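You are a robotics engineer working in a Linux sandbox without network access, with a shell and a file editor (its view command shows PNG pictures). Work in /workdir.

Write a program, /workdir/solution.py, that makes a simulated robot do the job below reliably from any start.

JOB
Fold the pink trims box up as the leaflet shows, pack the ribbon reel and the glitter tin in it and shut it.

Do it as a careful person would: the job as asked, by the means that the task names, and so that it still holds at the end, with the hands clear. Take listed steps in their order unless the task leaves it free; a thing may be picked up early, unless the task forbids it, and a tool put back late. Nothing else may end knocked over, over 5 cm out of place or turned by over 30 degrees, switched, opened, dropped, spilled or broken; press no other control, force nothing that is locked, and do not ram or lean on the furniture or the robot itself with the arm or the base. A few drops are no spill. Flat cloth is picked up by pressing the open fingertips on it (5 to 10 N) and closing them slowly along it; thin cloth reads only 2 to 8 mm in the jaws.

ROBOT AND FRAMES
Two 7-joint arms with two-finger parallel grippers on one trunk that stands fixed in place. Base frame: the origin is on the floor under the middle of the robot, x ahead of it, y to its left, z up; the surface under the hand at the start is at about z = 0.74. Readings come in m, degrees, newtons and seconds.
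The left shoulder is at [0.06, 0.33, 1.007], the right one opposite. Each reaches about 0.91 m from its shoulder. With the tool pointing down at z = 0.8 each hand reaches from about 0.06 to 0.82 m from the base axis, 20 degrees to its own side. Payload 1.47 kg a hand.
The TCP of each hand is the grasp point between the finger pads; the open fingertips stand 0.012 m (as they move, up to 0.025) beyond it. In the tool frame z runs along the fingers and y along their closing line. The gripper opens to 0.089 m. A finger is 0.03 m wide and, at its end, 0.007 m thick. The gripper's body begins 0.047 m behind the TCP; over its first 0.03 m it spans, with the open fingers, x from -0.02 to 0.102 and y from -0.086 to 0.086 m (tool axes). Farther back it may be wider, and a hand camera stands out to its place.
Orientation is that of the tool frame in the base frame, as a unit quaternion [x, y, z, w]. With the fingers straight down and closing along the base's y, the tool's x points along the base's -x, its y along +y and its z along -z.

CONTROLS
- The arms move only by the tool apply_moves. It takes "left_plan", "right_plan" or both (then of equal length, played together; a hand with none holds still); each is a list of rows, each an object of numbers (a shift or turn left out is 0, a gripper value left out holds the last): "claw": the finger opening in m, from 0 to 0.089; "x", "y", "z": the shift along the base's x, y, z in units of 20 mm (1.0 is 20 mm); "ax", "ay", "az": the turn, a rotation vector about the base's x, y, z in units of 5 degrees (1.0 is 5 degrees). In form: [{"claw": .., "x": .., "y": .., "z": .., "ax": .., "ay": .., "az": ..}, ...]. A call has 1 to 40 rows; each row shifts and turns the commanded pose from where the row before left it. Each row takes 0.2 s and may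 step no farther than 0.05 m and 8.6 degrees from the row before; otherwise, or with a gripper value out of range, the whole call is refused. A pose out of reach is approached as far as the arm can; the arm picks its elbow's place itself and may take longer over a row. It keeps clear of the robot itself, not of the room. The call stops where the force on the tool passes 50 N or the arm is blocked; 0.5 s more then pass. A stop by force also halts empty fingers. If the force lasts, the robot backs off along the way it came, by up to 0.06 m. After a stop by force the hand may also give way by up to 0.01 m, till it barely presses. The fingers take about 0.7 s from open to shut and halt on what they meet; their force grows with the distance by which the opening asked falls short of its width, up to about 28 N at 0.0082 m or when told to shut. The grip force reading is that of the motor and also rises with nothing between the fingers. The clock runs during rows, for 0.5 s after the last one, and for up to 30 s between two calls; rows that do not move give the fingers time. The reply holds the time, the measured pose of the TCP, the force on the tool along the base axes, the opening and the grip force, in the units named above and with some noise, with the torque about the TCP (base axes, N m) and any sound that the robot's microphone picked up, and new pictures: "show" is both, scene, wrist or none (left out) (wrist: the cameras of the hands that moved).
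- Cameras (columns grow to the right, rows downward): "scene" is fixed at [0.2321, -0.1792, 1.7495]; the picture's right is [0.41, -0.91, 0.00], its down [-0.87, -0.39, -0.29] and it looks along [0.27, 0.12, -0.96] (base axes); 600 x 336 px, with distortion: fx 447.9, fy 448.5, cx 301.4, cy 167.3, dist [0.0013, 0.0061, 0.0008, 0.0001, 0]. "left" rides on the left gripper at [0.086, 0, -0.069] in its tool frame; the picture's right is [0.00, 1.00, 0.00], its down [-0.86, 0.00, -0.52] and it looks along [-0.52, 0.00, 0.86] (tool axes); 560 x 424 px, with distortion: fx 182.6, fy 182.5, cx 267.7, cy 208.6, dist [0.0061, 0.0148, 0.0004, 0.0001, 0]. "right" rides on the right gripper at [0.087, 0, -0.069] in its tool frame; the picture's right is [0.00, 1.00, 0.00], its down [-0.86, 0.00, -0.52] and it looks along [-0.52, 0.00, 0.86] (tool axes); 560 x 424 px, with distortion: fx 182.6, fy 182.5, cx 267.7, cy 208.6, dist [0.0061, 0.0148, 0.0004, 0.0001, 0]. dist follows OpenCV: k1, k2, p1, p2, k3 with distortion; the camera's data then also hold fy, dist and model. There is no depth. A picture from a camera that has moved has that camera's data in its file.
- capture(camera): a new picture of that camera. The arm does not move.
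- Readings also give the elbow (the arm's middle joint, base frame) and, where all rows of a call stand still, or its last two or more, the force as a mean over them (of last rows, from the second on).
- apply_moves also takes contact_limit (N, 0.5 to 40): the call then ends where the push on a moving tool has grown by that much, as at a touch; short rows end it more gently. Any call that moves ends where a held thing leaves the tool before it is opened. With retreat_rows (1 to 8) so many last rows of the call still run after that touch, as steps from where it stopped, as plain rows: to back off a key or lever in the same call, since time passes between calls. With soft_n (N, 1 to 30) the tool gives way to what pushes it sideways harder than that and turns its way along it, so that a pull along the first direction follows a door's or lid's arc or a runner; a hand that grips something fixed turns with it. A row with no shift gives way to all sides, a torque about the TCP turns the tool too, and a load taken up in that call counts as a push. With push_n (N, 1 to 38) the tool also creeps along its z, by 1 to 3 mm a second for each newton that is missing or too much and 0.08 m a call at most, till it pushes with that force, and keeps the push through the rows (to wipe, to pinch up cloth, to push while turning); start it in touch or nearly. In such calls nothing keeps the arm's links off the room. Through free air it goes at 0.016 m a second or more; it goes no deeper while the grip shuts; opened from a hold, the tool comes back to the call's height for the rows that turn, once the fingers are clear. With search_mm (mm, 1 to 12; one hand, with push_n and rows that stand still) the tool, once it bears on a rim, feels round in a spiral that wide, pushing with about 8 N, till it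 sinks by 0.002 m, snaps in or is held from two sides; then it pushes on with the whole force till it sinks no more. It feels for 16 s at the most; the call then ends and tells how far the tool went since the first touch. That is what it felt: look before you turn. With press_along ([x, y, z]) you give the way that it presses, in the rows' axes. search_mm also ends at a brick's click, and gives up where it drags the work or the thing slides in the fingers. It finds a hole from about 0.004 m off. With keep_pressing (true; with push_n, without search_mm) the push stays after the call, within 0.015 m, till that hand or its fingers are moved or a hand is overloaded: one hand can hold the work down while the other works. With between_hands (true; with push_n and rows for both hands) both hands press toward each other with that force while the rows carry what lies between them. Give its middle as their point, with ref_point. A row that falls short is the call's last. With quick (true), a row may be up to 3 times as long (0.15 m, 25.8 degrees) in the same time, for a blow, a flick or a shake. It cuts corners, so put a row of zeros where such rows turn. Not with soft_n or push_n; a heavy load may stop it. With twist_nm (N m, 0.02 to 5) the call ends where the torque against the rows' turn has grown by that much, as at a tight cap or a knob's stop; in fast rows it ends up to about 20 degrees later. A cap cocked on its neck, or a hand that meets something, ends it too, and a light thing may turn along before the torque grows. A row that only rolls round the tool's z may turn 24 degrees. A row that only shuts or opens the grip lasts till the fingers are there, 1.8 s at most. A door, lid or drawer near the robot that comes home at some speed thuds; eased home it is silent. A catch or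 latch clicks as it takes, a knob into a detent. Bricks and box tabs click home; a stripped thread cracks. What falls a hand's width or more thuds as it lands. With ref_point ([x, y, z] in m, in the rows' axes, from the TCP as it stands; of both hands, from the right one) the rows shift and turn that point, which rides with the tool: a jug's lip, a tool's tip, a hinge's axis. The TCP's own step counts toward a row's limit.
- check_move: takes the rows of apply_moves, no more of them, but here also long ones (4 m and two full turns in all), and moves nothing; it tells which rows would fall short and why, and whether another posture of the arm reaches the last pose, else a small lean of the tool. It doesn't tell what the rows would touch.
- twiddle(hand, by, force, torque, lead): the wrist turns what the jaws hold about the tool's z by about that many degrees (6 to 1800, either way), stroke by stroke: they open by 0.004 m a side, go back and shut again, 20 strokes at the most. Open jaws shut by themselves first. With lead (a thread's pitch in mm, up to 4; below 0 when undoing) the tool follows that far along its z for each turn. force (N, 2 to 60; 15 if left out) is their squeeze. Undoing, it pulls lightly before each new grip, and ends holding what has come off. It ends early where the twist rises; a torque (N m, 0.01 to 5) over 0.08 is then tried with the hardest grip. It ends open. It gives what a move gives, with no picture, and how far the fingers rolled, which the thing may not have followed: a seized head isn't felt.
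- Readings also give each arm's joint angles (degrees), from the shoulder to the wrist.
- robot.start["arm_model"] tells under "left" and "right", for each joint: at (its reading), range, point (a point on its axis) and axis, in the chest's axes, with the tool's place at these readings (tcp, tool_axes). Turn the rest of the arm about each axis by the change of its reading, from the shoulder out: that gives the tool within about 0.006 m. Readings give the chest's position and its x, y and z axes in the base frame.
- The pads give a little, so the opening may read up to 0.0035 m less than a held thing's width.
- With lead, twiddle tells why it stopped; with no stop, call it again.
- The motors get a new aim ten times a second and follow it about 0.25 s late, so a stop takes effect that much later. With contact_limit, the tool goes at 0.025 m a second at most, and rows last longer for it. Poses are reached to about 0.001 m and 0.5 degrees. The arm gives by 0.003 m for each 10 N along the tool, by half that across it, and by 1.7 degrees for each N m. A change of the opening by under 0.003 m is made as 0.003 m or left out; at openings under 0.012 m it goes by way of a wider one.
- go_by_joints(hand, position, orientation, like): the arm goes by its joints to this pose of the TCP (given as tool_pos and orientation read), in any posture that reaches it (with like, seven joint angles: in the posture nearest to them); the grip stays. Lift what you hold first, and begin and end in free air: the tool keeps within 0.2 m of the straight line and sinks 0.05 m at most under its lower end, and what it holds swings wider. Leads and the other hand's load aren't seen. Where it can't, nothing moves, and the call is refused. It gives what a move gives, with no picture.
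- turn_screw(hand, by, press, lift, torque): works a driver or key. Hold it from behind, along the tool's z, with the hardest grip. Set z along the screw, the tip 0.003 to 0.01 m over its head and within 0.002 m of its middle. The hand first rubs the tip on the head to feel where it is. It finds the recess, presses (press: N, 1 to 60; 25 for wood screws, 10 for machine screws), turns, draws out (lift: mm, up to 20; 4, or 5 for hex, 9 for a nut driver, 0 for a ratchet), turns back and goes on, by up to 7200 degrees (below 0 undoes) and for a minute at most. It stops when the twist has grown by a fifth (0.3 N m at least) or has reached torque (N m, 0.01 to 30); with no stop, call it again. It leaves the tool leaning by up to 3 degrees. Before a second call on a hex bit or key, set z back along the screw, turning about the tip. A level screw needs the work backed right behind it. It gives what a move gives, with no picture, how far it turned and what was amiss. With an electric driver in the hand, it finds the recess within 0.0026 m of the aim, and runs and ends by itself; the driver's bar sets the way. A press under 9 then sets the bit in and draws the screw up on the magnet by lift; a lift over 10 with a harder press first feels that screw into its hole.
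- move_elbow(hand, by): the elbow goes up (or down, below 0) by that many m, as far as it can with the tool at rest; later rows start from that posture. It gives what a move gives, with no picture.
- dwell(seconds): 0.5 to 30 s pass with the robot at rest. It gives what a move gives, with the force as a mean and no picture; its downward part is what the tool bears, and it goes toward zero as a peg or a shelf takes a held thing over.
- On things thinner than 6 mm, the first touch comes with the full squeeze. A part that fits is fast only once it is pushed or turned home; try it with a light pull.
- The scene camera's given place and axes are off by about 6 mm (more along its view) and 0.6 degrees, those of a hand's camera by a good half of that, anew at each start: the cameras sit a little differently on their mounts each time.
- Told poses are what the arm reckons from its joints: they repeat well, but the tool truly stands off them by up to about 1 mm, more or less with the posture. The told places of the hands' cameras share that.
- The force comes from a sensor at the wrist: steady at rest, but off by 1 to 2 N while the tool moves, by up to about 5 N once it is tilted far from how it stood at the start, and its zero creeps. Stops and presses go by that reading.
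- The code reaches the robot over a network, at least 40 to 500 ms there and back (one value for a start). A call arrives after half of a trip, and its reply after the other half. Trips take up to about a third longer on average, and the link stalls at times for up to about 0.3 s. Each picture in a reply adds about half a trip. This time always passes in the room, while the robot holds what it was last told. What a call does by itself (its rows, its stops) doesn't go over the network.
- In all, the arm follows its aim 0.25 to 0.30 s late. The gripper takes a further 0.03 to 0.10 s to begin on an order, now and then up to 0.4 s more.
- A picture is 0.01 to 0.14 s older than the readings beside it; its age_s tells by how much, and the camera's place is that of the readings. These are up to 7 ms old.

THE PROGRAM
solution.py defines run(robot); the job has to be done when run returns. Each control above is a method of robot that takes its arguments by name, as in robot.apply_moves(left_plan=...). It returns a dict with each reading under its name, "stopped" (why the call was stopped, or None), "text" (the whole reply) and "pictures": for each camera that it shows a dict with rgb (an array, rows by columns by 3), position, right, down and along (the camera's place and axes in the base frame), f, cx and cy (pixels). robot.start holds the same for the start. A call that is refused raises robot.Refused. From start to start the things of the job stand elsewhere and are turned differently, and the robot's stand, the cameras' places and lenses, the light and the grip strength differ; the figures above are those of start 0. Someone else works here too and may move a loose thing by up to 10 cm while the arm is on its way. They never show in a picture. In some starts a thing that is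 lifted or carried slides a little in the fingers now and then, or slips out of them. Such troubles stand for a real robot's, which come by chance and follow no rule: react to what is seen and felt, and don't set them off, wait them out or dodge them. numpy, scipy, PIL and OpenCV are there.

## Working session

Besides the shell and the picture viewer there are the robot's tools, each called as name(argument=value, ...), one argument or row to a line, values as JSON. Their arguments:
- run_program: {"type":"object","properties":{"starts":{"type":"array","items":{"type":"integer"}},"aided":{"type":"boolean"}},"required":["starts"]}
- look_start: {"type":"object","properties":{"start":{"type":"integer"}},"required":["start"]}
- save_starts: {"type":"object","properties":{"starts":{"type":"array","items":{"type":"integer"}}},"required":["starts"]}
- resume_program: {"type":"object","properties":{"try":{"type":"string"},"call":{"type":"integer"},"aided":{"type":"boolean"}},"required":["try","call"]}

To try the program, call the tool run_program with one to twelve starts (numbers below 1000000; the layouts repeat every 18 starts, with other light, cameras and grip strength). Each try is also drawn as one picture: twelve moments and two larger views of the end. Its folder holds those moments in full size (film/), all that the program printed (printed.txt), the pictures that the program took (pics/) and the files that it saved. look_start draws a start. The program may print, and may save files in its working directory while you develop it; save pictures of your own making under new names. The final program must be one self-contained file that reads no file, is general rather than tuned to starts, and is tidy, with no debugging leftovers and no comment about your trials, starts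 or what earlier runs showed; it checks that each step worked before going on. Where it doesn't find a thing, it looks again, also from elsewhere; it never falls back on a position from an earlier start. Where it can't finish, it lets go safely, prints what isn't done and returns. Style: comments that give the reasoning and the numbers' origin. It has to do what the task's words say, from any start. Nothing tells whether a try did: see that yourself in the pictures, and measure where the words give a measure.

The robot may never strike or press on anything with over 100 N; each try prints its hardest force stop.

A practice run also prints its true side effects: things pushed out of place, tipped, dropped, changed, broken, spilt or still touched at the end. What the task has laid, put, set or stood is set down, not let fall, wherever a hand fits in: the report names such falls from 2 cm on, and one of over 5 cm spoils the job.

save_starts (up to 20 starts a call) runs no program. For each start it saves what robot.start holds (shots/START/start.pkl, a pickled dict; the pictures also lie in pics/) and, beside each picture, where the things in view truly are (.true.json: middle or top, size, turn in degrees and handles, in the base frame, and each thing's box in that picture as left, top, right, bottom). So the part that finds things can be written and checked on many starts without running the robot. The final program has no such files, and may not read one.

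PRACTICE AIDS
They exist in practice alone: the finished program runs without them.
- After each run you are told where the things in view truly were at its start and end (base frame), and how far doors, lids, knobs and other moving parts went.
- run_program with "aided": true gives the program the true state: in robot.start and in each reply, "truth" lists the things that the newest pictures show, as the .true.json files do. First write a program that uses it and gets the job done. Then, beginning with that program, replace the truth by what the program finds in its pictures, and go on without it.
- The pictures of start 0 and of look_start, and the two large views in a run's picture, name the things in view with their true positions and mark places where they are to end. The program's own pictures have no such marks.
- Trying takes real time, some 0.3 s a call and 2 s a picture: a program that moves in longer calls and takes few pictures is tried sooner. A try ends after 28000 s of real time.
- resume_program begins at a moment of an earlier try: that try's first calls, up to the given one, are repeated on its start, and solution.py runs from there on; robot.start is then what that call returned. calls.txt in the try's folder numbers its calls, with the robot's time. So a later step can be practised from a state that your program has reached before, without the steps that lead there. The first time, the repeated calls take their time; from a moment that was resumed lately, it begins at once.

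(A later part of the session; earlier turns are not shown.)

```bash
cd /workdir; cat src/a_geom.py src/b_arm.py
```

```text
import re
from collections import namedtuple
from functools import partial
from itertools import product

import cv2
import numpy as np
from scipy.spatial.transform import Rotation

# Lengths are in mm and angles in degrees; metres appear only where the robot is addressed.
# Two frames are used, both with z = 0 on the table: the room (the robot's base axes) and
# the box (origin in the middle of its base, U along the front wall, V toward the lid).
U, V, Z = np.eye(3)
TABLE = 740.0
HANDS = ("left", "right")
OPEN = 89.0


class Miss(Exception):
    """An attempt that went wrong and can be made again."""


class GiveUp(Exception):
    """A step that cannot be completed; the text says which."""


def other(hand):
    return HANDS[hand == "left"]


def unit(vector):
    return np.asarray(vector, float) / np.linalg.norm(vector)


def sin(degrees):
    return np.sin(np.radians(degrees))


def cos(degrees):
    return np.cos(np.radians(degrees))


def wrap(degrees):
    return (degrees + 180) % 360 - 180


def heading(degrees):
    return np.array([cos(degrees), sin(degrees), 0.0])


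def turn(axis, degrees):
    return Rotation.from_rotvec(unit(axis) * degrees, degrees=True).as_matrix()


def lean(toward, degrees):
    """The rotation that tips an upright hand's wrist toward a level direction."""
    return turn(np.cross(Z, toward), degrees)


def upright(camera):
    """Tool axes with the fingers straight down and the camera on the given side."""
    return np.column_stack([camera, np.cross(-Z, camera), -Z])


def tip_reach(width):
    """How far the fingertips stand beyond the TCP: they swing on a 55 mm crank."""
    return -29.9 + 55 * np.sqrt(1 - ((width - 18) / 110) ** 2)


# A pose of a hand: TCP, tool axes, opening, and the least number of rows to take to it.
Way = namedtuple("Way", "p R width rows", defaults=[1])


def tips_at(point, R, width, rows=1, offset=(0, 0)):
    """The pose that puts the middle between the fingertips (plus a tool x, y offset) at a point."""
    return Way(np.asarray(point, float) - R @ [*offset, tip_reach(width)], R, width, rows)


def pad_at(point, R, width, side, rows=1, corner=np.zeros(3)):
    """The pose that puts the end of the pad of the finger on `side` at a point: the middle
    of that 30 mm edge, or its corner in the direction `corner`."""
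    offset = 15 * np.sign(R[:, 0] @ corner), width / 2 * np.sign(R[:, 1] @ side)
    return tips_at(point, R, width, rows, offset)


def raised(way, by):
    return way._replace(p=way.p + by * Z, rows=1)


class Place(namedtuple("Place", "x y yaw")):
    """Where a thing lies on the table."""

    @property
    def R(self):
        c, s = cos(self.yaw), sin(self.yaw)
        return np.array([[c, -s, 0], [s, c, 0], [0, 0, 1]])

    def to_room(self, points):
        return np.asarray(points, float) @ self.R.T + [self.x, self.y, 0]

    def from_room(self, points):
        return (np.asarray(points, float) - [self.x, self.y, 0]) @ self.R

    def carry(self, way):
        return way._replace(p=self.to_room(way.p), R=self.R @ way.R)


# ---------------------------------------------------------------------------------------
# The blank, as measured on its pictures. The card is 3 mm thick and folds about its middle.

CARD = 3.0
SIDE_HINGE, SIDE_EDGE = 91.5, 145.0
EAR_HINGE = 68.0
WALL_HINGE, WALL_HEIGHT = 71.5, 53.3
FRONT_EDGE = 183.0
WING_HINGE, WING_EDGE = 87.0, 132.6
FLAP_HINGE, FLAP_EDGE = 257.8, 303.0

# A panel hangs on its parent by a crease through `hinge`; `out` points away from the crease.
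Panel = namedtuple("Panel", "parent hinge out outline")


def mirrored(half):
    return half + [(-u, v) for u, v in half[::-1]]


def make_panels():
    panels = {
        "base": Panel(None, (0, 0), V, mirrored([(91.5, -71.5), (91.5, 71.5)])),
        "front wall": Panel("base", (0, -71.5), -V, mirrored([(93, -124.3), (93, -71.5)])),
        "wall top": Panel("front wall", (0, -124.3), -V, mirrored([(93, -131.5), (93, -124.3)])),
        "inner wall": Panel("wall top", (0, -131.5), -V, mirrored(
            [(35, -183.3), (35, -186.4), (66, -186.4), (66, -183.3), (86.5, -183.3), (89.4, -131.5)])),
        "back wall": Panel("base", (0, 71.5), V, mirrored([(92, 71.5), (92, 124.8)])),
        "lid": Panel("back wall", (0, 124.8), V, mirrored([(87, 124.8), (87, 257.8)])),
        "lid flap": Panel("lid", (0, 257.8), V, mirrored([(82.5, 257.8), (71.2, 303)])),
    }
    ear = [(94.5, 68), (143.3, 68), (143.3, 108.5), (133.5, 129.1), (94.5, 129.1)]
    wing = [(87, 130), (109.5, 143), (123.5, 161), (132.6, 181), (132.6, 234.5), (87, 252)]
    for s, name in ((1, "right"), (-1, "left")):
        panels[name + " side"] = Panel("base", (s * 91.5, 0), s * U, [
            (s * 91.5, -68), (s * 145, -68), (s * 145, 68), (s * 91.5, 68)])
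        panels[name + " lid wing"] = Panel("lid", (s * 87, 0), s * U, [(s * u, v) for u, v in wing])
        for e, end in ((1, "back"), (-1, "front")):
            panels[f"{name} {end} ear"] = Panel(
                name + " side", (0, e * 68), e * V, [(s * u, e * v) for u, v in ear])
    return panels


PANELS = make_panels()


def named(sign):
    return "right" if sign > 0 else "left"


def fold(angles):
    """For each panel, the rotation and shift that take it from the flat blank to its place."""
    frames = {}
    for name, panel in PANELS.items():
        R, shift = frames.get(panel.parent, (np.eye(3), np.zeros(3)))
        angle = angles.get(name, 0)
        if angle:
            hinge = np.array([*panel.hinge, CARD / 2])
            bend = turn(np.cross(panel.out, Z), angle)
            R, shift = R @ bend, R @ (hinge - bend @ hinge) + shift
        frames[name] = R, shift
    return frames


def along_outline(outline, spacing):
    """Points at most `spacing` apart round a closed outline."""
    corners = np.array(outline, float)
    return np.vstack([np.linspace(a, b, int(np.linalg.norm(b - a) / spacing) + 1, endpoint=False)
                      for a, b in zip(corners, np.roll(corners, -1, 0))])


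def card_points(angles, spacing=15):
    """Points on the rims of all panels, in the box frame."""
    points = []
    for name, (R, shift) in fold(angles).items():
        rim = along_outline(PANELS[name].outline, spacing)
        points.append(np.column_stack([rim, np.full(len(rim), CARD / 2)]) @ R.T + shift)
    return np.vstack(points)
from a_geom import *

# ---------------------------------------------------------------------------------------
# The arms. The robot keeps clear of itself only by stopping short, and not of the room at
# all, so postures are chosen beforehand on a model made of balls.

CAMERA_MOUNT = np.array([86.0, 0, -69])
# Tool x, y, z and radius: the camera, its bracket, the body's front corner, the body and the wrist.
BODY_BALLS = np.array([(*CAMERA_MOUNT, 24), (55, 0, -100, 16), (14, 0, -62, 24), (0, 0, -80, 38),
                       (0, 0, -115, 42), (0, 0, -155, 42), (0, 0, -200, 45), (0, 0, -247, 48)])
HAND_RADII = np.concatenate([[14, 14, 16, 16, 18, 18, 20, 20], BODY_BALLS[:, 3]])
ARM_RADII = np.concatenate([HAND_RADII, [55, 45, 42, 42, 50, 70, 60, 60, 60, 70]])
# The robot's own guard keeps a hand farther from the other upper arm and shoulder than their size calls for.
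BERTHS = np.concatenate([ARM_RADII[:-4], [80, 85, 90, 135]])
FINGER_BALLS, SHOULDER_BALLS = 6, 3  # the first and the last so many


def hand_balls(p, R, width):
    """Centres of the balls that cover a hand (fingers, knuckles and the rest) for any number of poses."""
    p, R, width = np.reshape(p, (-1, 3)), np.reshape(R, (-1, 3, 3)), np.ravel(width)
    local = np.zeros((len(p), len(HAND_RADII), 3))
    local[:, :6, 1] = (width[:, None] / 2 + [2, 2, 4, 4, 8, 8]) * np.tile([1, -1], 3)
    local[:, :6, 2] = tip_reach(width)[:, None] - [16, 16, 37, 37, 58, 58]
    local[:, 6:8, 1] = np.outer(25 + 0.46 * width, [1, -1])
    local[:, 6:8, 2] = -58
    local[:, 8:] = BODY_BALLS[:, :3]
    return p[:, None] + local @ R.transpose(0, 2, 1)


def underside(way):
    """The height of a hand's lowest part."""
    return (hand_balls(*way[:3])[0, :, 2] - HAND_RADII).min()


class Arm:
    def __init__(self, start, hand):
        model = start["arm_model"][hand]
        axes = np.array(start["chest axes"])
        origin = np.array(start["chest position"]) * 1000 - TABLE * Z
        self.zero = np.array(model["at"], float)
        self.limits = np.array(model["range"], float)
        self.points = np.array(model["point"]) * 1000 @ axes + origin
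        self.axes = np.array([unit(axis) for axis in model["axis"]]) @ axes
        self.tcp = np.array(model["tcp"]) * 1000 @ axes + origin
        self.tool = Rotation.from_matrix((np.array(model["tool_axes"]) @ axes).T).as_matrix()
        self.skew = np.array([np.cross(np.eye(3), axis) for axis in self.axes])
        # The two arms are alike but count their odd joints in opposite senses.
        self.sense = np.sign(self.axes[0, 2])

    def forward(self, joints):
        """TCP, tool axes, joint points and joint axes for rows of joint angles."""
        change = np.reshape(joints, (-1, 7)) - self.zero
        R, shift = np.tile(np.eye(3), (len(change), 1, 1)), np.zeros((len(change), 3))
        points, axes = np.zeros((2, len(change), 7, 3))
        for i, skew in enumerate(self.skew):
            points[:, i], axes[:, i] = R @ self.points[i] + shift, R @ self.axes[i]
            angle = change[:, i, None, None]
            R = R @ (np.eye(3) + sin(angle) * skew + (1 - cos(angle)) * (skew @ skew))
            shift = points[:, i] - R @ self.points[i]
        return R @ self.tcp + shift, R @ self.tool, points, axes

    def solve(self, p, R, swivel):
        """Joint angles for poses, with the elbow swung `swivel` degrees out of the upright
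        plane, and the ease of each posture: the degrees it has to spare (below 0: not reached)."""
        p, R = np.reshape(p, (-1, 3)), np.reshape(R, (-1, 3, 3))
        out = p - 200 * R[:, :, 2] - self.points[0]
        joints = np.tile([0.0, 20, 0, 100, 0, 60, 0], (len(p), 1))
        joints[:, 2] = swivel
        joints[:, 0] = self.sense * np.degrees(np.arctan2(out[:, 1], out[:, 0])) - joints[:, 2]
        free = [0, 1, 3, 4, 5]
        for _ in range(22):
            tcp, tool, points, axes = self.forward(joints)
            miss = np.hstack([p - tcp, 300 * (R[:, :, 2] - tool[:, :, 2])])
            slope = np.concatenate([np.cross(axes, tcp[:, None] - points),
                                    300 * np.cross(axes, tool[:, None, :, 2])], 2)[:, free]
            step = np.linalg.solve(slope @ slope.transpose(0, 2, 1) + 100 * np.eye(5),
                                   slope @ miss[..., None])[..., 0]
            joints[:, free] += np.degrees(step / np.maximum(1, np.abs(step).max(1) / 0.4)[:, None])
        # The last joint only rolls the tool, so it follows from the rest.
        _, tool, _, axes = self.forward(joints)
        have, want = tool[:, :, 0], R[:, :, 0]
        joints[:, 6] += np.degrees(np.arctan2((np.cross(have, want) * axes[:, 6]).sum(1),
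                                              (have * want).sum(1)))
        joints = wrap(joints)
        spare = np.minimum(joints - self.limits[:, 0], self.limits[:, 1] - joints).min(1)
        # The elbow is straight at 23 degrees. The wrist is straight at 0, where the arm's own
        # solver swings it about unforeseeably.
        ease = np.minimum.reduce([spare + 10, joints[:, 3] - 25, 1.5 * (joints[:, 5] - 5)])
        return joints, np.where((np.abs(miss).max(1) < 1.5) & (spare > 0), ease, -100.0)

    def balls(self, joints, width):
        tcp, tool, points, axes = self.forward(joints)
        wrist, elbow = points[:, 5], points[:, 3]
        side, back = -self.sense * axes[:, 5], -self.sense * axes[:, 4]
        links = [wrist, wrist + 70 * side, wrist + 75 * side + 80 * back,
                 wrist + 40 * side + 160 * back, wrist + 240 * back, *np.linspace(elbow, points[:, 1], 5)]
        return np.concatenate([hand_balls(tcp, tool, np.broadcast_to(width, len(tcp))),
                               np.stack(links, 1)], 1)


def gaps(balls, radii, points, sizes=0):
    """For each set of balls, the least gap to any of the given points (or balls of `sizes`)."""
    points = np.reshape(points, (-1, 3))
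    flat = balls.reshape(-1, 3)
    squares = (flat ** 2).sum(1)[:, None] + (points ** 2).sum(1) - 2 * flat @ points.T
    nearest = (np.sqrt(np.maximum(squares, 0)) - sizes).min(1, initial=1000)
    return (nearest.reshape(balls.shape[:2]) - radii).min(1)
```

```bash
cd /workdir; cat src/b_sight.py
```

```text
from b_arm import *

# ---------------------------------------------------------------------------------------
# Pictures. Colours are taken as logarithms relative to the grey table, which rids them of
# the camera's cast and of shadows: "red" is log(R/G), "blue" is log(B/G), "light" is log G.

PINK_RED = 0.29  # the card's red


def ramp(values, zero, one):
    return np.clip((values - zero) / (one - zero), 0, 1)


class Camera:
    """What stays the same in all pictures of a camera: its lens, its colour cast, and how it
    sits on its mount (a shift in mm and a turn in degrees, both in its own axes)."""

    def __init__(self, name, picture):
        self.mount = np.zeros(6)
        self.doubt = np.repeat([7.0, 0.6] if name == "scene" else [3.5, 0.35], 3)
        self.focal = np.array([picture["f"], picture.get("fy", picture["f"])])
        self.centre = np.array([picture["cx"], picture["cy"]])
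        self.size = np.array(picture["rgb"].shape[1::-1])
        lens = np.array([[self.focal[0], 0, self.centre[0]], [0, self.focal[1], self.centre[1]], [0, 0, 1]])
        self.maps = cv2.initUndistortRectifyMap(lens, np.array(picture.get("dist", np.zeros(5)), float),
                                                None, lens, tuple(self.size.tolist()), cv2.CV_32FC1)
        self.grey = None


class View:
    def __init__(self, camera, picture, balls):
        self.camera = camera
        self.told = (np.array(picture["position"]) * 1000 - TABLE * Z,
                     Rotation.from_matrix(np.column_stack(
                         [picture[axis] for axis in ("right", "down", "along")])).as_matrix())
        rgb = cv2.remap(np.asarray(picture["rgb"], np.float32), *camera.maps, cv2.INTER_LINEAR,
                        borderMode=cv2.BORDER_REPLICATE)
        logs = np.log(cv2.GaussianBlur(rgb, (0, 0), 0.7) + 4)
        colour = np.dstack([logs[..., 0] - logs[..., 1], logs[..., 2] - logs[..., 1], logs[..., 1]])

        # On every fourth pixel: is the robot in the way, and is the working area behind it?
        pixels = np.dstack(np.meshgrid(*(np.arange(1.5, size, 4) for size in camera.size)))
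        eye, rays = self.eye(), self.rays(pixels)
        apart = np.linalg.norm(balls[:, :3] - eye, axis=1)
        balls, apart = (values[apart > balls[:, 3] + 25] for values in (balls, apart))
        free = (rays @ (balls[:, :3] - eye).T < np.sqrt(apart ** 2 - (balls[:, 3] + 5) ** 2)).all(-1)
        self.free = cv2.resize(free.astype(np.uint8), tuple(camera.size.tolist()),
                               interpolation=cv2.INTER_NEAREST) > 0
        self.free &= (np.abs(np.dstack(camera.maps) - camera.size / 2 + 0.5) < camera.size / 2 - 2).all(-1)
        self.free[[0, -1]] = self.free[:, [0, -1]] = False
        spots = eye - rays * (eye[2] / np.minimum(rays[..., 2:], -1e-3))
        ahead = free & (np.abs(spots[..., :2] - [520, -100]) < [250, 480]).all(-1)
        samples = colour[2::4, 2::4][ahead]
        if camera.grey is None:
            camera.grey = commonest_grey(samples)
        self.red, self.blue, self.light = (colour - camera.grey).transpose(2, 0, 1)
        lit = ramp(self.light, -2.0, -1.5)  # the colour of black things is only noise
        self.pink = (lit * ramp(self.red - 0.8 * np.abs(self.blue - 0.02), 0, PINK_RED - 0.02)).astype(np.float32)

    def eye(self):
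        return self.told[0] + self.told[1] @ self.camera.mount[:3]

    def axes(self):
        return self.told[1] @ Rotation.from_rotvec(self.camera.mount[3:], degrees=True).as_matrix()

    def project(self, points):
        """Pixels of points; those behind the camera land far outside the picture."""
        local = (points - self.eye()) @ self.axes()
        pixels = local[..., :2] / np.maximum(local[..., 2:], 1) * self.camera.focal + self.camera.centre
        return np.where(local[..., 2:] > 10, pixels, -1e4)

    def rays(self, pixels):
        flat = (pixels - self.camera.centre) / self.camera.focal
        rays = np.concatenate([flat, np.ones_like(flat[..., :1])], -1) @ self.axes().T
        return rays / np.linalg.norm(rays, axis=-1, keepdims=True)

    def read(self, image, pixels):
        """The image at the nearest pixels; the border stands for all that lies outside."""
        at = np.clip(pixels + 0.5, 0, self.camera.size - 1).astype(int)
        return image[at[..., 1], at[..., 0]]


def commonest_grey(colours):
    """The table's colour: the commonest one, with a handicap on red so that the card never wins."""
    colours = colours[colours[:, 2] > np.log(50)]
    counts, *edges = np.histogram2d(colours[:, 0], colours[:, 1], 80, [(-0.4, 0.4)] * 2)
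    counts = cv2.GaussianBlur(counts, (0, 0), 1.5) * np.exp(-edges[0][1:, None] / 0.15)
    peak = [edge[i] + 0.005 for edge, i in zip(edges, np.unravel_index(counts.argmax(), counts.shape))]
    return np.median(colours[(np.abs(colours[:, :2] - peak) < 0.03).all(1)], 0)


# ---------------------------------------------------------------------------------------
# Finding things: a thing is where points on it have its colour and points round it do not.

def hunt(views, colour, inside, outside, xs, ys, yaws, allowed=None):
    """The best place on a grid (of those that pass the test `allowed`), refined by halving
    the steps, and its score (-1 to 1)."""
    points = np.vstack([inside, outside])
    weights = np.concatenate([np.full(len(part), sign * 0.5 / len(part))
                              for part, sign in ((inside, 1), (outside, -1))])
    images = [np.where(view.free, 2 * colour(view) - 1, 0).astype(np.float32) for view in views]

    def scores(places):
        result = []
        for part in np.array_split(places, len(places) // 2000 + 1):
            c, s = cos(part[:, 2:]), sin(part[:, 2:])
            spots = np.dstack([part[:, :1] + c * points[:, 0] - s * points[:, 1],
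                               part[:, 1:2] + s * points[:, 0] + c * points[:, 1],
                               np.tile(points[:, 2], (len(part), 1))])
            total, seen = 0, 0
            for view, image in zip(views, images):
                pixels = view.project(spots)
                total = total + view.read(image, pixels) @ weights
                seen = seen + view.read(view.free, pixels) @ np.abs(weights)
            # Views that show nothing of a place neither count for it nor against it.
            result.append(total / np.maximum(seen, 0.8))
        return np.concatenate(result)

    places = np.array(list(product(xs, ys, yaws)), float)
    if allowed:
        places = places[allowed(places * [1, 1, 0])]
        if not len(places):
            return None, -1
    step = np.array([axis[1] - axis[0] if len(axis) > 1 else 0 for axis in (xs, ys, yaws)], float)
    around = np.array(list(product((0, -1, 1), repeat=3)))
    for _ in range(5):
        step /= 2
        best = places[np.argsort(-scores(places))[:24]]
        places = np.unique((best[:, None] + around * step).reshape(-1, 3), axis=0)
    final = scores(places)
    near = np.abs(places - places[final.argmax()]).max(1) < 15
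    return Place(*places[near & (final >= final.max() - 0.005)].mean(0)), final.max()


def rectangle(half_x, half_y, spacing, z=0.0):
    rim = along_outline([(-half_x, -half_y), (half_x, -half_y), (half_x, half_y), (-half_x, half_y)], spacing)
    return np.column_stack([rim, np.full(len(rim), z)])


def ring(radius, z, count=16):
    return np.array([radius * heading(angle) + z * Z for angle in np.arange(count) * 360 / count])


def panel_chart():
    """The flat blank at one pixel a mm, each panel drawn with its number."""
    chart = np.zeros((640, 320), np.uint8)
    for number, panel in enumerate(PANELS.values(), 1):
        cv2.fillPoly(chart, [np.round((np.array(panel.outline) + [160, 320]) * 16).astype(np.int32)],
                     number, shift=4)
    return chart


CHART = panel_chart()


def chart_at(points):
    at = np.clip(points[..., :2] + [160.5, 320.5], 0, [319, 639]).astype(int)
    return CHART[at[..., 1], at[..., 0]]


def covered(view, pixels, place, angles):
    """Which of the pixels are pink, if the box lies and is folded so: those where the nearest
    card shows its face, for its cut edges are not pink."""
    eye, rays = place.from_room(view.eye()), view.rays(pixels) @ place.R
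    pink, nearest = np.zeros(pixels.shape[:-1], bool), np.full(pixels.shape[:-1], np.inf)
    groups = {}
    for number, (R, shift) in enumerate(fold(angles).values(), 1):
        groups.setdefault(id(R), (R, shift, []))[2].append(number)
    for R, shift, numbers in groups.values():
        origin, directions = (eye - shift) @ R, rays @ R
        face = CARD * (origin[2] > CARD / 2)
        for depth in np.linspace(0, CARD, 4):
            way = (depth - origin[2]) / (directions[..., 2] + 1e-9)
            hit = (way > 0) & (way < nearest) & np.isin(chart_at(origin + way[..., None] * directions), numbers)
            pink[hit], nearest[hit] = depth == face, way[hit]
    return pink


def find_box(views, angles):
    """The box's rough place, wherever it may lie."""
    grid = np.array([(u, v, CARD) for u in range(-132, 133, 24) for v in range(-175, 300, 26)], float)
    frames = [None, *fold(angles).values()]
    inside = np.array([frames[number][0] @ point + frames[number][1]
                       for point, number in zip(grid, chart_at(grid)) if number])
    around = np.array([(u, v, 0) for u in range(-180, 181, 15) for v in range(-215, 340, 15)], float)
    rim = card_points(angles)
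    gap = gaps(around[:, None], 0, np.vstack([rim, inside]) * [1, 1, 0], 0)
    outside = around[(gap > 20) & (gap < 35)]
    return hunt(views, lambda view: view.pink, inside[::2], outside[::2],
                np.arange(200, 860, 30), np.arange(-550, 400, 30), np.arange(0, 360, 12))


LEAFLET_RISE, LEAFLET_HALF = np.array([193.0, 0, 265]), 210.0
BOARD_HALF, BOARD_TOP = (45.0, 90.0), 6.0
# The reel is 52 mm across and 18 high, the tin 48 and 17. Glare can turn either top white,
# so both are looked for as one kind of disc.
DISC_WIDTH, DISC_HEIGHT = 50.0, 18.0


def find_leaflet(views):
    """The middle of the leaflet's foot; its x points away from the robot. The paper is lighter
    and yellower than the table. Pink, which is both on it and before it, counts for neither."""
    def paper(view):
        return 0.5 * view.pink + (1 - view.pink) * ramp(view.light - 2.5 * view.blue, 0.15, 0.45)

    def border(margin):
        edge = LEAFLET_HALF + margin
        foot = [(-margin, y, 0) if margin > 0 else -margin * unit(LEAFLET_RISE) + y * V
                for y in np.linspace(-edge, edge, 14)]
        return np.array(foot + [t * LEAFLET_RISE + y * V for t in np.linspace(0.1, 0.6, 6) for y in (-edge, edge)])

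    return hunt(views, paper, np.vstack([border(-8), border(-25)]), np.vstack([border(8), border(25)]),
                np.arange(480, 1000, 18), np.arange(-520, 400, 24), np.arange(-28, 29, 7))


def find_board(views):
    """The wooden board on which the reel and the tin lie."""
    x, y = BOARD_HALF
    return hunt(views, lambda view: ramp(np.abs(view.blue), 0.06, 0.18),
                np.vstack([rectangle(x - m, y - m, 30, BOARD_TOP) for m in (5, 16)]),
                np.vstack([rectangle(x + m, y + m, 40) for m in (7, 18)]),
                np.arange(200, 860, 16), np.arange(-600, 560, 16), np.arange(0, 180, 18))


def disc_colour(view):
    """The reel's purple, the tin's gold rim (blue -0.55, where wood has -0.3), its cream label, or glare."""
    pale = np.maximum(ramp(view.blue, -0.03, -0.09), ramp(view.light, 0.2, 0.35)) * ramp(view.red, 0.15, 0.09)
    return np.maximum.reduce([ramp(view.blue, 0.06, 0.2), ramp(view.blue, -0.34, -0.46), pale])


def centred(view, spot, z):
    """A disc's side draws the colour search off by some mm. Its top is a pattern of circles,
    so the true middle is where rings round it differ most from their neighbours."""
    spots = spot + np.array(list(product(range(-12, 13), range(-12, 13), [0])))
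    pixels = view.project(spots[:, None, None] + np.array([ring(radius, z, 24) for radius in range(12, 31, 2)]))
    means = np.dstack([view.read(image, pixels).mean(2) for image in (view.red, view.blue, view.light)])
    return spots[((means[:, 2:] - means[:, :-2]) ** 2).sum((1, 2)).argmax()]


def find_discs(view, floor, allowed):
    """The middles of up to two discs that lie at the height `floor`, at places that pass the
    test `allowed`. The bluer one, which is the reel, comes first."""
    top = np.vstack([ring(radius, floor + DISC_HEIGHT, count) for radius, count in ((21, 16), (15, 8), (8, 4))])
    around = np.vstack([ring(radius, floor + DISC_HEIGHT / 2) for radius in (33, 39)])
    spots = []

    def free(points):
        # More than 45 degrees from straight down, the picture shows the room beyond the table.
        below = np.linalg.norm(points - view.eye() * [1, 1, 0], axis=1) < view.eye()[2]
        return below & allowed(points) & (gaps(points[:, None], 0, spots) > DISC_WIDTH - 8)

    for _ in range(2):
        place, score = hunt([view], disc_colour, top, around, np.arange(180, 860, 8), np.arange(-600, 560, 8), [0], free)
        DISCLOG(place, score)  #DEV
        if score > 0.62:
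            spots.append(centred(view, place.to_room([0, 0, 0]), floor + DISC_HEIGHT))
    return sorted(spots, key=lambda spot: -view.read(view.blue, view.project(top + spot)).mean())


# ---------------------------------------------------------------------------------------
# Measuring the box: its model's outline is fitted to the edges between pink and not pink.

def rim_points(spacing=7):
    """Points along the panels' rims: panel, place on the flat blank, and way along the rim."""
    numbers, points, ways = [], [], []
    for number, panel in enumerate(PANELS.values()):
        corners = np.column_stack([panel.outline, np.zeros(len(panel.outline))])
        sense = np.sign(np.cross(corners, np.roll(corners, -1, 0))[:, 2].sum())
        for a, b in zip(corners, np.roll(corners, -1, 0)):
            count = int(np.linalg.norm(b - a) / spacing)
            for part in (np.arange(count) + 0.5) / max(count, 1):
                numbers.append(number)
                points.append(a + (b - a) * part)
                ways.append(sense * unit(b - a))
    return np.array(numbers), np.array(points), np.array(ways)


RIM_PANELS, RIM_POINTS, RIM_WAYS = rim_points()


def folded(points, panels, place, angles):
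    """Points of the flat blank, each on the panel with the given index, in the room."""
    R, shift = map(np.array, zip(*fold(angles).values()))
    return place.to_room(np.einsum("nij,...nj->...ni", R[panels], points) + shift[panels])


def outline_edges(view, place, angles, reach):
    """The rim points that should lie on the outline, and how far from each, within `reach`
    pixels along the normal, the outline really is (NaN where there is none)."""
    probes = RIM_POINTS + np.array([0 * RIM_WAYS, CARD * Z + 0 * RIM_WAYS, RIM_WAYS, np.cross(Z, RIM_WAYS)])
    probes = folded(probes, RIM_PANELS, place, angles)
    lower, upper, ahead, inward = view.project(probes)
    normals = (ahead - lower)[:, ::-1] * [1, -1]
    normals /= np.linalg.norm(normals, axis=1, keepdims=True) + 1e-9
    normals *= np.where(((inward - lower) * normals).sum(1) > 0, -1, 1)[:, None]
    top = ((probes[1] - probes[0]) * (view.eye() - probes[0])).sum(1) > 0  # which face is seen
    pixels = np.where(top[:, None], upper, lower)

    def across(distances, chosen):
        return pixels[chosen, None] + np.array(distances)[:, None] * normals[chosen, None]

    chosen = np.flatnonzero(view.read(view.free, across([-reach - 2, 0, reach + 2], slice(None))).all(1))
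    chosen = chosen[(covered(view, across([-4, -2, 2, 4], chosen), place, angles) == [1, 1, 0, 0]).all(1)]
    misses = np.zeros(0)
    if len(chosen):
        distances = np.arange(-reach - 3, reach + 3.1, 0.5)
        profiles = cv2.remap(view.pink, across(distances, chosen).astype(np.float32), None, cv2.INTER_LINEAR)
        windows = np.lib.stride_tricks.sliding_window_view(profiles, 13, axis=1)
        drops = windows[..., :4].mean(-1) - windows[..., -4:].mean(-1)
        rows, best = np.arange(len(chosen)), (drops + 0.2 * (windows[..., 4] - windows[..., 8])).argmax(1)
        # The area under the profile tells where the step lies, to a fraction of a pixel.
        window, drop = windows[rows, best], drops[rows, best]
        share = (window[:, 2:-2].mean(1) - window[:, -4:].mean(1)) / np.maximum(drop, 0.1)
        misses = np.where(drop > 0.45, distances[best + 6] + 4.5 * (share - 0.5), np.nan)
    points = RIM_POINTS[chosen] + np.outer(top[chosen], CARD * Z)
    return points, RIM_PANELS[chosen], normals[chosen], misses


def fit_box(views, place, angles, cameras=(), reaches=(9, 6, 4, 3, 3)):
    """Refine the box's place, the angles of its raised panels and the mounts of `cameras`.
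    Also tells what share of the expected outline was found."""
    names = [name for name, angle in angles.items() if angle]
    start = np.concatenate([place, [angles[name] for name in names], *[0 * c.mount for c in cameras]])
    doubt = np.concatenate([[20, 20, 8], np.full(len(names), 5.0), *[c.doubt for c in cameras]])
    values = np.concatenate([start[:3 + len(names)], *[camera.mount for camera in cameras]])

    def unpack(values):
        for camera, mount in zip(cameras, values[3 + len(names):].reshape(-1, 6)):
            camera.mount = mount
        return Place(*values[:3]), dict(zip(names, values[3:]))

    for reach in reaches:
        edges = [outline_edges(view, *unpack(values), reach) for view in views]
        misses = np.concatenate([edge[3] for edge in edges])

        def positions(values):
            state = unpack(values)
            return np.concatenate([(view.project(folded(points, panels, *state)) * normals).sum(1)
                                   for view, (points, panels, normals, _) in zip(views, edges)])

        found, now = np.isfinite(misses), positions(values)
        slopes = np.column_stack([(positions(values + 0.01 * nudge) - now)[found] / 0.01
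                                  for nudge in np.eye(len(values))])
        step = np.zeros(len(values))
        for _ in range(6):
            # Neighbouring edge points err alike, so each counts as good to 1.5 pixels only.
            weights = 1 / 1.5 ** 2 / (1 + ((misses[found] - slopes @ step) / (0.25 * reach)) ** 2)
            step = np.linalg.solve(slopes.T * weights @ slopes + np.diag(doubt ** -2),
                                   slopes.T * weights @ misses[found] + (start - values) / doubt ** 2)
        values = values + step
    FITLOG(locals())
    return *unpack(values), ((np.abs(misses[found] - slopes @ step) < 1.5).sum() + 3) / (len(misses) + 4)


def likeliest(views, place, angles, states):
    """Of several ways in which some panels may stand, the one whose silhouette matches best.
    The first is the one expected, and wins where the pictures cannot tell."""
    if len(states) == 1:
        return states[0]
    scores = np.zeros(len(states))
    names = [name for name, frames in zip(PANELS, zip(*(fold({**angles, **state}).values() for state in states)))
             if any(not np.allclose(R, frames[0][0]) for R, _ in frames)]
    moving = np.isin(RIM_PANELS, [list(PANELS).index(name) for name in names])
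    swept = np.vstack([folded(RIM_POINTS[moving], RIM_PANELS[moving], place, {**angles, **state}) for state in states])
    for view in views:
        corners = np.clip(view.project(swept), 0, view.camera.size)
        pixels = np.array(list(product(*map(np.arange, corners.min(0), corners.max(0), (2, 2))))).reshape(-1, 2)
        evidence = view.read(view.free, pixels) * (2 * view.read(view.pink, pixels) - 1)
        scores += [evidence @ covered(view, pixels, place, {**angles, **state}) for state in states]
    STATELOG(states, scores)  #DEV
    scores[0] += 5
    return states[scores.argmax()]

#DEV
LAST={}
def FITLOG(l): LAST.update(l)
def STATELOG(states,scores): LAST['states']=states; LAST['scores']=scores.copy()
DISCS=[]
def DISCLOG(place,score): DISCS.append((place,score))
```

```bash
cd /workdir; cat src/c_rig.py src/d_plan.py src/devlog.py
```

```text
from b_sight import *

# ---------------------------------------------------------------------------------------
# Moving the hands.

ROW_KEYS = ("x", "y", "z", "ax", "ay", "az")
SHIFT_UNIT, TURN_UNIT = 20.0, 5.0


class Rig:
    """The robot in room coordinates, with a record of the poses last asked of it."""

    def __init__(self, robot):
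        self.robot = robot
        self.reading = robot.start
        self.arms = {hand: Arm(robot.start, hand) for hand in HANDS}
        self.aim = {hand: self.pose(hand) for hand in HANDS}
        self.cameras = {}
        self.clicks = 0

    def pose(self, hand):
        p = np.array(self.reading[hand + "_tool_pos"]) * 1000 - TABLE * Z
        R = Rotation.from_quat(self.reading[hand + "_orientation"]).as_matrix()
        return Way(p, R, float(np.clip(self.reading[hand + "_width"] * 1000, 0, OPEN)))

    def force(self, hand):
        return np.array(self.reading[hand + "_wrist_force"])

    def joints(self, hand):
        return np.array(self.reading[hand + "_joint angles"])

    def note(self, reading):
        self.reading = reading
        self.clicks += sum(line.count("click") for line in reading["text"].splitlines() if "heard" in line)

    def view(self, name, picture=None):
        picture = picture or self.robot.capture(camera=name)["pictures"][name]
        if name not in self.cameras:
            self.cameras[name] = Camera(name, picture)
        balls = [np.column_stack([self.arms[hand].balls(self.joints(hand), self.pose(hand).width)[0], ARM_RADII])
                 for hand in HANDS]
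        return View(self.cameras[name], picture, np.vstack(balls))

    def rows(self, hand, ways, step, swing):
        """Rows through the poses, each with the number of the pose it leads to. The robot keeps
        two decimals, so the rows are rounded here and what is lost is carried on to the next."""
        p, R, width = self.aim[hand][:3]
        rows = []
        for number, way in enumerate(ways):
            p0, R0 = p, R
            spin = Rotation.from_matrix(way.R @ R0.T).as_rotvec(degrees=True)
            count = int(max(way.rows, np.ceil(np.linalg.norm(way.p - p0) / step),
                            np.ceil(np.linalg.norm(spin) / swing)))
            for part in np.arange(1, count + 1) / count:
                goal = Rotation.from_rotvec(spin * part, degrees=True) * Rotation.from_matrix(R0 @ R.T)
                shift = np.round((p0 + (way.p - p0) * part - p) / SHIFT_UNIT, 2)
                twist = np.round(goal.as_rotvec(degrees=True) / TURN_UNIT, 2)
                p = p + shift * SHIFT_UNIT
                R = Rotation.from_rotvec(twist * TURN_UNIT, degrees=True).as_matrix() @ R
                row = dict(zip(ROW_KEYS, map(float, [*shift, *twist])))
                if abs(way.width - width) > 0.6:
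                    row["claw"] = round(float(np.clip(way.width, 0, OPEN)) / 1000, 4)
                rows.append((row, number))
            width = way.width
        return rows, Way(p, R, width)

    def move(self, hand, ways, step=35, swing=8, holding=False, **options):
        """Take a hand through poses. Tells whether a touch that was asked for ended the move;
        any other stop is a Miss."""
        for _ in range(12):
            rows, end = self.rows(hand, ways, step, swing)
            for first in range(0, len(rows), 40):
                plan = [row for row, _ in rows[first:first + 40]]
                self.note(self.robot.apply_moves(**{hand + "_plan": plan}, **options))
                LOG(self, hand, end, options)  #DEV
                text = self.reading["text"]
                if self.reading["stopped"] or "out of reach" in text:
                    break
            else:
                # A hand that presses finds its own depth.
                self.aim[hand] = self.pose(hand)._replace(width=end.width) if "push_n" in options else end
                return False
            self.aim[hand] = self.pose(hand)
            if "as much as was asked" in text:
                self.aim[hand] = self.aim[hand]._replace(width=end.width)
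                return True
            # Card that pries at empty fingers passes for a held thing that is lost again.
            row = re.search(r"stopped in row (\d+)", text)
            if holding or "left the tool" not in text or not row:
                break
            ways = ways[rows[min(first + int(row[1]), len(rows)) - 1][1]:]
        raise Miss(f"the {hand} hand was stopped: {self.reading['stopped'] or 'out of reach'}")

    def shift(self, hand, by, width=None, rows=1, **options):
        aim = self.aim[hand]
        return self.move(hand, [Way(aim.p + by, aim.R, aim.width if width is None else width, rows)], **options)

    def jump(self, hand, way, joints):
        """Go to a pose by the joints, in the given posture."""
        try:
            self.note(self.robot.go_by_joints(
                hand=hand, position=[float(v) for v in (way.p + TABLE * Z) / 1000],
                orientation=[float(v) for v in Rotation.from_matrix(way.R).as_quat()],
                like=[float(v) for v in joints]))
        except self.robot.Refused as refusal:
            raise Miss(f"the {hand} arm found no way: {refusal}") from None
        LOG(self, hand, way, {'like': joints})  #DEV
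        if self.reading["stopped"]:
            self.aim[hand] = self.pose(hand)
            raise Miss(f"the {hand} arm was stopped: {self.reading['stopped']}")
        self.aim[hand] = way._replace(width=self.aim[hand].width)

    def wait(self, seconds):
        for part in np.diff(np.append(np.arange(0, seconds, 30), seconds)):
            self.note(self.robot.dwell(seconds=float(part)))

#DEV
class Dev:
    n=0; job=None; loud=False; tag=''; truth={}; new={}; file=None
np.set_printoptions(precision=1,suppress=True,linewidth=200)
def SAY(*a):
    if Dev.file is None: Dev.file=open('dev.txt','w',buffering=1)
    print('#%d'%Dev.n,*a,file=Dev.file)
def ANGLES(T=None):
    T=Dev.new if T is None else T
    ab=lambda n:''.join(w[0] for w in n.split()).upper() if ' ' in n else n
    b=T.get('')
    return ' '.join('%s=%.0f'%(ab(n),q['now']) for n,q in sorted(T.items()) if abs(q.get('now',0))>0.9)+(' tilt%d'%b['tilt'] if b and b.get('tilt') else '')
def LOG(rig,hand,end,options):
    r=rig.reading
    ex=[l for l in r['text'].split('\n') if not l.startswith(('time','left_','right_','chest','left joints allow','right joints allow','stops so far'))]
    w=rig.pose(hand); B=Dev.job.box if Dev.job and Dev.job.box else Place(0,0,0)
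    o='  %s tip%s e%s F%s w%.0f'%(hand[0],B.from_room(w.p+w.R[:,2]*tip_reach(w.width)),(w.p-end.p)@B.R,rig.force(hand)@B.R,w.width)
    open('joints.txt','a').write('%d %s %s %s\n'%(Dev.n,hand,'J' if 'like' in options else 'M',' '.join(map(str,rig.joints(hand)))))
    if 'like' in options:
        d=np.abs(options['like']-rig.joints(hand)).max()
        o='  %s jump %s'%(hand[0],rig.joints(hand).round().astype(int))+(' LIKE %s'%np.round(options['like']).astype(int) if d>25 else '')
    if 'show' in options:
        import devlog; t=devlog.tplace(Dev.new)
        o+=' '+ANGLES()+(' box%s'%B.from_room([t.x,t.y,0])[:2] if t else '')
    if ex: o+=' :: '+' '.join(ex).replace('the force on the tool changed by as much as was asked; the commanded pose now lies on the row\'s line, as far along as the tool got','TOUCH')[:200]
    SAY(o)
from c_rig import *

# ---------------------------------------------------------------------------------------
# Choosing hands and postures, and getting there.

SWIVELS = (0, -35, 35, -65, 65)
# Where each hand waits: on its own side, above everything but the leaflet.
PARKS = {"left": (300, 350, 230), "right": (240, -560, 230)}
GOOD = 35.0  # so many degrees or mm to spare are as good as any more


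class Room:
    """What stands in the way: the leaflet, and upright blocks (place, half sizes, height)."""

    def __init__(self):
        self.leaflet = None
        self.table_front = 0.0  # the table is known to reach so near to the robot
        self.blocks = {"mast": (Place(-95, 0, 0), (35, 35), 1500),
                       "left pedestal": (Place(60, 330, 0), (60, 60), 250),
                       "right pedestal": (Place(60, -330, 0), (60, 60), 250)}

    def gaps(self, points):
        """How far each point is from the nearest of them."""
        gap = np.inf
        for place, half, height in self.blocks.values():
            beyond = np.abs(place.from_room(points)) - [*half, height]
            gap = np.minimum(gap, np.linalg.norm(np.maximum(beyond, 0), axis=-1) + np.minimum(beyond.max(-1), 0))
        if self.leaflet:
            # The sheet leans back on a stand, so all behind it counts as solid.
            local = self.leaflet.from_room(points)
            before = local @ unit(np.cross(LEAFLET_RISE, V))
            gap = np.minimum(gap, np.maximum.reduce(
                [before, np.abs(local[..., 1]) - LEAFLET_HALF, local[..., 2] - LEAFLET_RISE[2]]))
        return gap


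# One way of doing a thing: poses in the box frame, what the doer needs to know of it, a
# handicap in degrees or mm to spare, and how many last poses come after the hold has ended.
Option = namedtuple("Option", "ways detail handicap alone", defaults=[None, 0.0, 0])
Choice = namedtuple("Choice", "hand option joints")
Plan = namedtuple("Plan", "work hold spare")


class Planner:
    def __init__(self, rig, room):
        self.rig, self.room = rig, room
        self.out = list(HANDS)
        self.parks = {}
        for hand in HANDS:
            way = tips_at(PARKS[hand], upright(U), OPEN)
            self.parks[hand] = way, rig.arms[hand].solve(way.p, way.R, 0)[0][0]

    def postures(self, hand, box, options, swivels):
        """All options that a hand can follow with one of the swivels, coming from its waiting
        place: their numbers, first joint angles, what they have to spare, handicaps and balls."""
        arm = self.rig.arms[hand]
        numbers = np.tile(np.arange(len(options)), len(swivels))
        swivels = np.repeat(swivels, len(options))
        p, R, width = (np.array([[way[i] for way in option.ways] for option in options])[numbers]
                       for i in range(3))
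        joints, ease = arm.solve(box.to_room(p), box.R @ R, np.repeat(swivels, width.shape[1]))
        joints, ease = joints.reshape(*width.shape, 7), ease.reshape(width.shape).min(1)
        # Neighbouring poses must not lie on the two sides of a joint's dead zone.
        fit = (ease > 0) & (np.abs(np.diff(joints, axis=1)).max((1, 2), initial=0) < 120)
        numbers, swivels, width, joints, ease = (values[fit] for values in (numbers, swivels, width, joints, ease))

        parts = np.linspace(0.3, 0.85, 4)[:, None]
        path = np.concatenate([self.parks[hand][1] * (1 - parts) + joints[:, :1] * parts, joints], 1)
        balls = arm.balls(path, np.pad(width, [(0, 0), (4, 0)], "edge").ravel())
        waiting = self.rig.arms[other(hand)].balls(self.parks[other(hand)][1], OPEN)
        room = np.minimum.reduce([(self.room.gaps(balls) - ARM_RADII)[:, :-SHOULDER_BALLS].min(1),
                                  (balls[..., 2] - ARM_RADII)[:, FINGER_BALLS:].min(1),
                                  gaps(balls, BERTHS, waiting, BERTHS)])
        # The balls are a little larger than the robot, so a gap of nothing still has some to spare.
        spare = np.minimum(np.minimum(GOOD, ease), 2 * room.reshape(path.shape[:2]).min(1) + 15)
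        handicaps = np.array([option.handicap for option in options])[numbers] + 0.08 * np.abs(swivels)
        return numbers, joints[:, 0], spare, handicaps, balls.reshape(*path.shape[:2], len(ARM_RADII), 3)

    def choose(self, box, works, holds=None, pairing=None, hands=HANDS):
        """Pick a working hand and one of `works`, and for the other hand one of `holds`, so that
        both have the most to spare. `pairing(work, points)` gives a further handicap for
        holding at each of the points."""
        best, plan = -np.inf, Plan(None, None, 0)
        if holds is not None:
            # Card that juts out over the table's edge cannot be pressed on.
            holds = [hold for hold in holds if hold.detail.side
                     or box.to_room(hold.detail.point)[0] > self.room.table_front]
            if not holds:
                return plan
        for hand in hands:
            numbers, joints, spare, handicaps, balls = self.postures(hand, box, works, SWIVELS)
            holding = None
            for i in np.argsort(handicaps - spare)[:16]:
                if spare[i] - handicaps[i] <= best or spare[i] <= 0:
                    continue
                work = Choice(hand, works[numbers[i]], joints[i])
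                if holds is None:
                    best, plan = spare[i] - handicaps[i], Plan(work, None, spare[i])
                    continue
                holding = holding or self.postures(other(hand), box, holds, SWIVELS[:3])
                hold_numbers, hold_joints, hold_spare, hold_handicaps, hold_balls = holding
                shared = balls[i, :balls.shape[1] - work.option.alone]
                apart = gaps(hold_balls[:, -1], BERTHS, shared, np.tile(BERTHS, len(shared)))
                least = np.minimum(np.minimum(hold_spare, spare[i]), 1.5 * apart)
                scores = np.where(least > 0, least - handicaps[i] - hold_handicaps, -np.inf)
                if pairing:
                    scores -= pairing(work.option.detail, np.array([hold.detail.point for hold in holds]))[hold_numbers]
                if scores.max(initial=-np.inf) > best:
                    top = scores.argmax()
                    hold = Choice(other(hand), holds[hold_numbers[top]], hold_joints[top])
                    best, plan = scores[top], Plan(work, hold, least[top])
        self.score = best  #DEV
        return plan

    def rise(self, hand, height):
        """Lift a hand until all of it is so high: straight up, unless the arm has to draw in."""
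        for slope in (0, 0.4, 0.8):
            pose = self.rig.pose(hand)
            short = height - underside(pose)
            inward = unit((self.rig.arms[hand].points[0] - pose.p) * [1, 1, 0])
            try:
                if short > 10:
                    self.rig.shift(hand, short * (Z + slope * inward))
                return
            except Miss:
                if self.rig.reading["stopped"]:
                    raise

    def travel(self, hand, way, joints):
        """Go by the joints; if the robot finds no way, go in two halves."""
        try:
            self.rig.jump(hand, way, joints)
        except Miss:
            if self.rig.reading["stopped"]:
                raise
            middle = (self.rig.joints(hand) + joints) / 2
            p, R, *_ = self.rig.arms[hand].forward(middle)
            self.rig.jump(hand, Way(p[0] + 40 * Z, R[0], way.width), middle)
            self.rig.jump(hand, way, joints)

    def withdraw(self, height, keep=None):
        """Send the hands back to their waiting places, the last to come going first."""
        for hand in [hand for hand in self.out[::-1] if hand != keep]:
            self.rise(hand, height)
            self.travel(hand, *self.parks[hand])
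            self.out.remove(hand)

    def enter(self, box, choice):
        """Bring a hand from its waiting place to the first pose of its option."""
        if choice is None:
            raise Miss("no posture of the arms reaches there")
        way = box.carry(choice.option.ways[0])
        if abs(way.width - self.rig.aim[choice.hand].width) > 0.6:
            self.rig.shift(choice.hand, 0, way.width)
        self.out.append(choice.hand)
        self.travel(choice.hand, way, choice.joints)
import time,pickle,json,os
from e_moves import *
PIV={'':(0,0),'left side':(-91.5,0),'right side':(91.5,0),'back wall':(0,71.5),'front wall':(0,-71.5),'inside':(0,2),'lid':(0,124.8),'lid flap':(0,257.8),'wall top':(0,-124.3),'inner wall':(0,-131.5)}
def tplace(T):
    A=[];B=[]
    for n,p in PIV.items():
        if n in T:
            q=T[n]; c=q.get('pivot') or q.get('centre') or q.get('top')
            if abs(p[1])>100 and c[2]>0.743: continue
            A.append(p); B.append(np.array(c[:2])*1000)
    if len(A)<3:
        q=T.get(''); return q and Place(q['centre'][0]*1000,q['centre'][1]*1000,q['yaw'])
    A=np.array(A)@[1,1j]; B=np.array(B)@[1,1j]
    th=np.angle(((B-B.mean())*(A-A.mean()).conj()).sum()); o=B.mean()-np.exp(1j*th)*A.mean()
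    return Place(o.real,o.imag,np.degrees(th))
def tdict(*ts): return {q['name'].replace('pink trims box','').strip():q for t in ts for q in (t or [])}
T0=time.time()
def SEEN(job,what,box,fitted,share,views):
    T=tdict(*[getattr(v,'truth',None) for v in views]); B=tplace(T)
    ab=lambda n:''.join(w[0] for w in n.split()).upper() if ' ' in n else n
    o='%s %.0f %.0f %.1f share %.2f/%d'%(what,*box,share,len(LAST['misses']))
    if B: o+=' err%s %.1f'%(B.from_room([box.x,box.y,0])[:2],wrap(box.yaw-B.yaw))
    if what!='glance': o+=' | '+' '.join('%s=%s/%s'%(ab(n),'%.0f'%fitted[n] if n in fitted else '-','%.0f'%T[n]['now'] if n in T and 'now' in T[n] else '?') for n in PANELS if n in fitted or abs(T.get(n,{}).get('now',0))>1.5)
    if what=='survey' and job.outcomes:
        i=np.argsort(-LAST['scores'])[:3]; o+=' | best '+' '.join('%s:%.0f'%('/'.join('%d'%a for a in LAST['states'][k].values()),LAST['scores'][k]-LAST['scores'][0]) for k in i)
    SAY(o)
    if Dev.keep: keep(job,what,views)
def PLANNED(job,plan):
    work,hold,spare=plan
    if not work: return SAY('plan none')
    d=work.option.detail
    o='plan %s %s score %.0f spare %.0f'%(work.hand,('hinge%s along%s cam%s'%(d.hinge[:2],d.along[:2],d.camera[:2]) if isinstance(d,Edge) else ''),job.planner.score,spare)
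    if hold: w=hold.option.ways[-1]; o+=' hold %s z%s x%s'%(hold.option.detail.point,(w.R[:,2]*100).round(),(w.R[:,0]*100).round())
    SAY(o)
def FOUND(what,place,score,views):
    if what.split()[0] in('ribbon','glitter'): return
    T=tdict(*[getattr(v,'truth',None) for v in views]); q=[q for n,q in T.items() if n and what in n]
    o='found %s %s %.2f'%(what,np.array(place),score)
    if q and what not in('box','leaflet'): q=q[0]; o+=' err %s true z %.0f tilt %s'%(np.array(place[:2])-np.array(q['centre'][:2])*1000,q['centre'][2]*1000-740,q.get('tilt'))
    SAY(o)
def disc_text(spots,T):
    o=''
    for place,score in DISCS[-2:]:
        if place is None: continue
        near=[(np.linalg.norm(np.array(T[n]['centre'][:2])*1000-place[:2]),n) for n in('ribbon reel','glitter tin') if n in T]
        e,n=min(near) if near else (999,'? ?')
        o+=' %.2f:%s'%(score,'%s~%.1f'%(n.split()[1],e) if e<25 else 'NONE(%d,%d)'%place[:2])
    if len(spots)==2 and 'ribbon reel' in T and np.linalg.norm(np.array(T['ribbon reel']['centre'][:2])*1000-spots[0][:2])>25: o+=' ORDER'
    DISCS.clear(); return o
def FOUND_DISCS(what,spots,views):
    SAY('discs',what,len(spots),disc_text(spots,tdict(*[getattr(v,'truth',None) for v in views])))
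    if Dev.keep: keep(Dev.job,'discs_'+what,views)
def END(job):
    SAY('===== end real %.0f sim %.0f'%(time.time()-T0,job.rig.reading['time']))
def keep(job,what,views):
    os.makedirs('seen',exist_ok=True)
    pickle.dump(dict(what=what,box=job.box and tuple(job.box),angles=dict(job.angles),outcomes=job.outcomes,pinching=job.pinching,views=[v.raw for v in views],cams={n:(c.mount,c.grey) for n,c in job.rig.cameras.items()}),open('seen/%03d_%s.pkl'%(Dev.n,what),'wb'))
Dev.step=None; Dev.resume=None
Dev.first=lambda steps:[w for w,_,_ in steps].index(Dev.step) if Dev.step else 0
def STEP(job,what):
    SAY('=====',what,job.attempt,'real %.0f sim %.0f'%(time.time()-T0,job.rig.reading['time']))
    save(job,what)
    if Dev.stop and Dev.stop in what or job.attempt>=Dev.tries: raise GiveUp('dev stop')
def save(job,what):
    os.makedirs('state',exist_ok=True)
    st={k:v for k,v in vars(job).items() if k not in('rig','planner','room','views')}
    pickle.dump(dict(step=what,job=st,room=vars(job.room),out=job.planner.out,aim=job.rig.aim,clicks=job.rig.clicks,cams={n:(c.mount,c.grey) for n,c in job.rig.cameras.items()},reading={k:v for k,v in job.rig.reading.items() if k not in('pictures','truth')},model=Dev.model),open('state/%03d.pkl'%Dev.n,'wb'))
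Dev.slow=False; Dev.tries=9; Dev.keep=True; Dev.scan=False; Dev.stop=None; Dev.model=None
class Spy:
    """counts calls, remembers truth"""
    def __init__(s,robot,state=None):
        s._r=robot; s.Refused=robot.Refused; s.start=dict(robot.start)
        if state: s.start={**state['reading'],**state['model']}
        Dev.model={k:s.start[k] for k in('arm_model','chest axes','chest position')}
    def __getattr__(s,n):
        f=getattr(s._r,n)
        def g(**k):
            Dev.n+=1
            r=f(**k)
            if r.get('pictures'): Dev.new=tdict(r.get('truth')); Dev.last=r
            return r
        return g
_view=Rig.view
def view(self,name,picture=None):
    picture=picture or self.robot.capture(camera=name)['pictures'][name]
    if name not in self.cameras and name in getattr(Dev,'cams',{}):
        c=self.cameras[name]=Camera(name,picture); c.mount,c.grey=Dev.cams[name]
    v=_view(self,name,picture); v.truth=Dev.last.get('truth'); v.name=name
    p=dict(picture); p['png']=cv2.imencode('.png',p.pop('rgb'))[1]
    v.raw=dict(cam=name,pic=p,truth=v.truth,balls=np.vstack([np.column_stack([self.arms[h].balls(self.joints(h),self.pose(h).width)[0],ARM_RADII]) for h in HANDS]))
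    return v
Rig.view=view
def make(Job,robot):
    import glob
    if isinstance(Dev.resume,str):
        fs=[f for f in glob.glob('/workdir/runs/%s*/state/*.pkl'%Dev.resume) for r in [pickle.load(open(f,'rb'))['reading']] if abs(r['time']-robot.start['time'])<40 and np.abs(np.subtract(r['right_joint angles']+r['left_joint angles'],robot.start['right_joint angles']+robot.start['left_joint angles'])).max()<1]
        f=min(fs,key=lambda f:abs(pickle.load(open(f,'rb'))['reading']['time']-robot.start['time'])); Dev.resume=f.split('/')[3],int(f[-7:-4])
    run,call=Dev.resume or (None,0)
    st=pickle.load(open(glob.glob('/workdir/runs/%s/state/%03d.pkl'%(run,call))[0],'rb')) if run else None
    Dev.n=call; job=Dev.job=Job(Spy(robot,st))
    if st:
        vars(job).update(st['job']); vars(job.room).update(st['room']); job.planner.out=st['out']; job.rig.aim=st['aim']; job.rig.clicks=st['clicks']; Dev.cams=st['cams']; Dev.step=st['step'].replace('crease the inner wall','roll the inner wall over')
    return job
```

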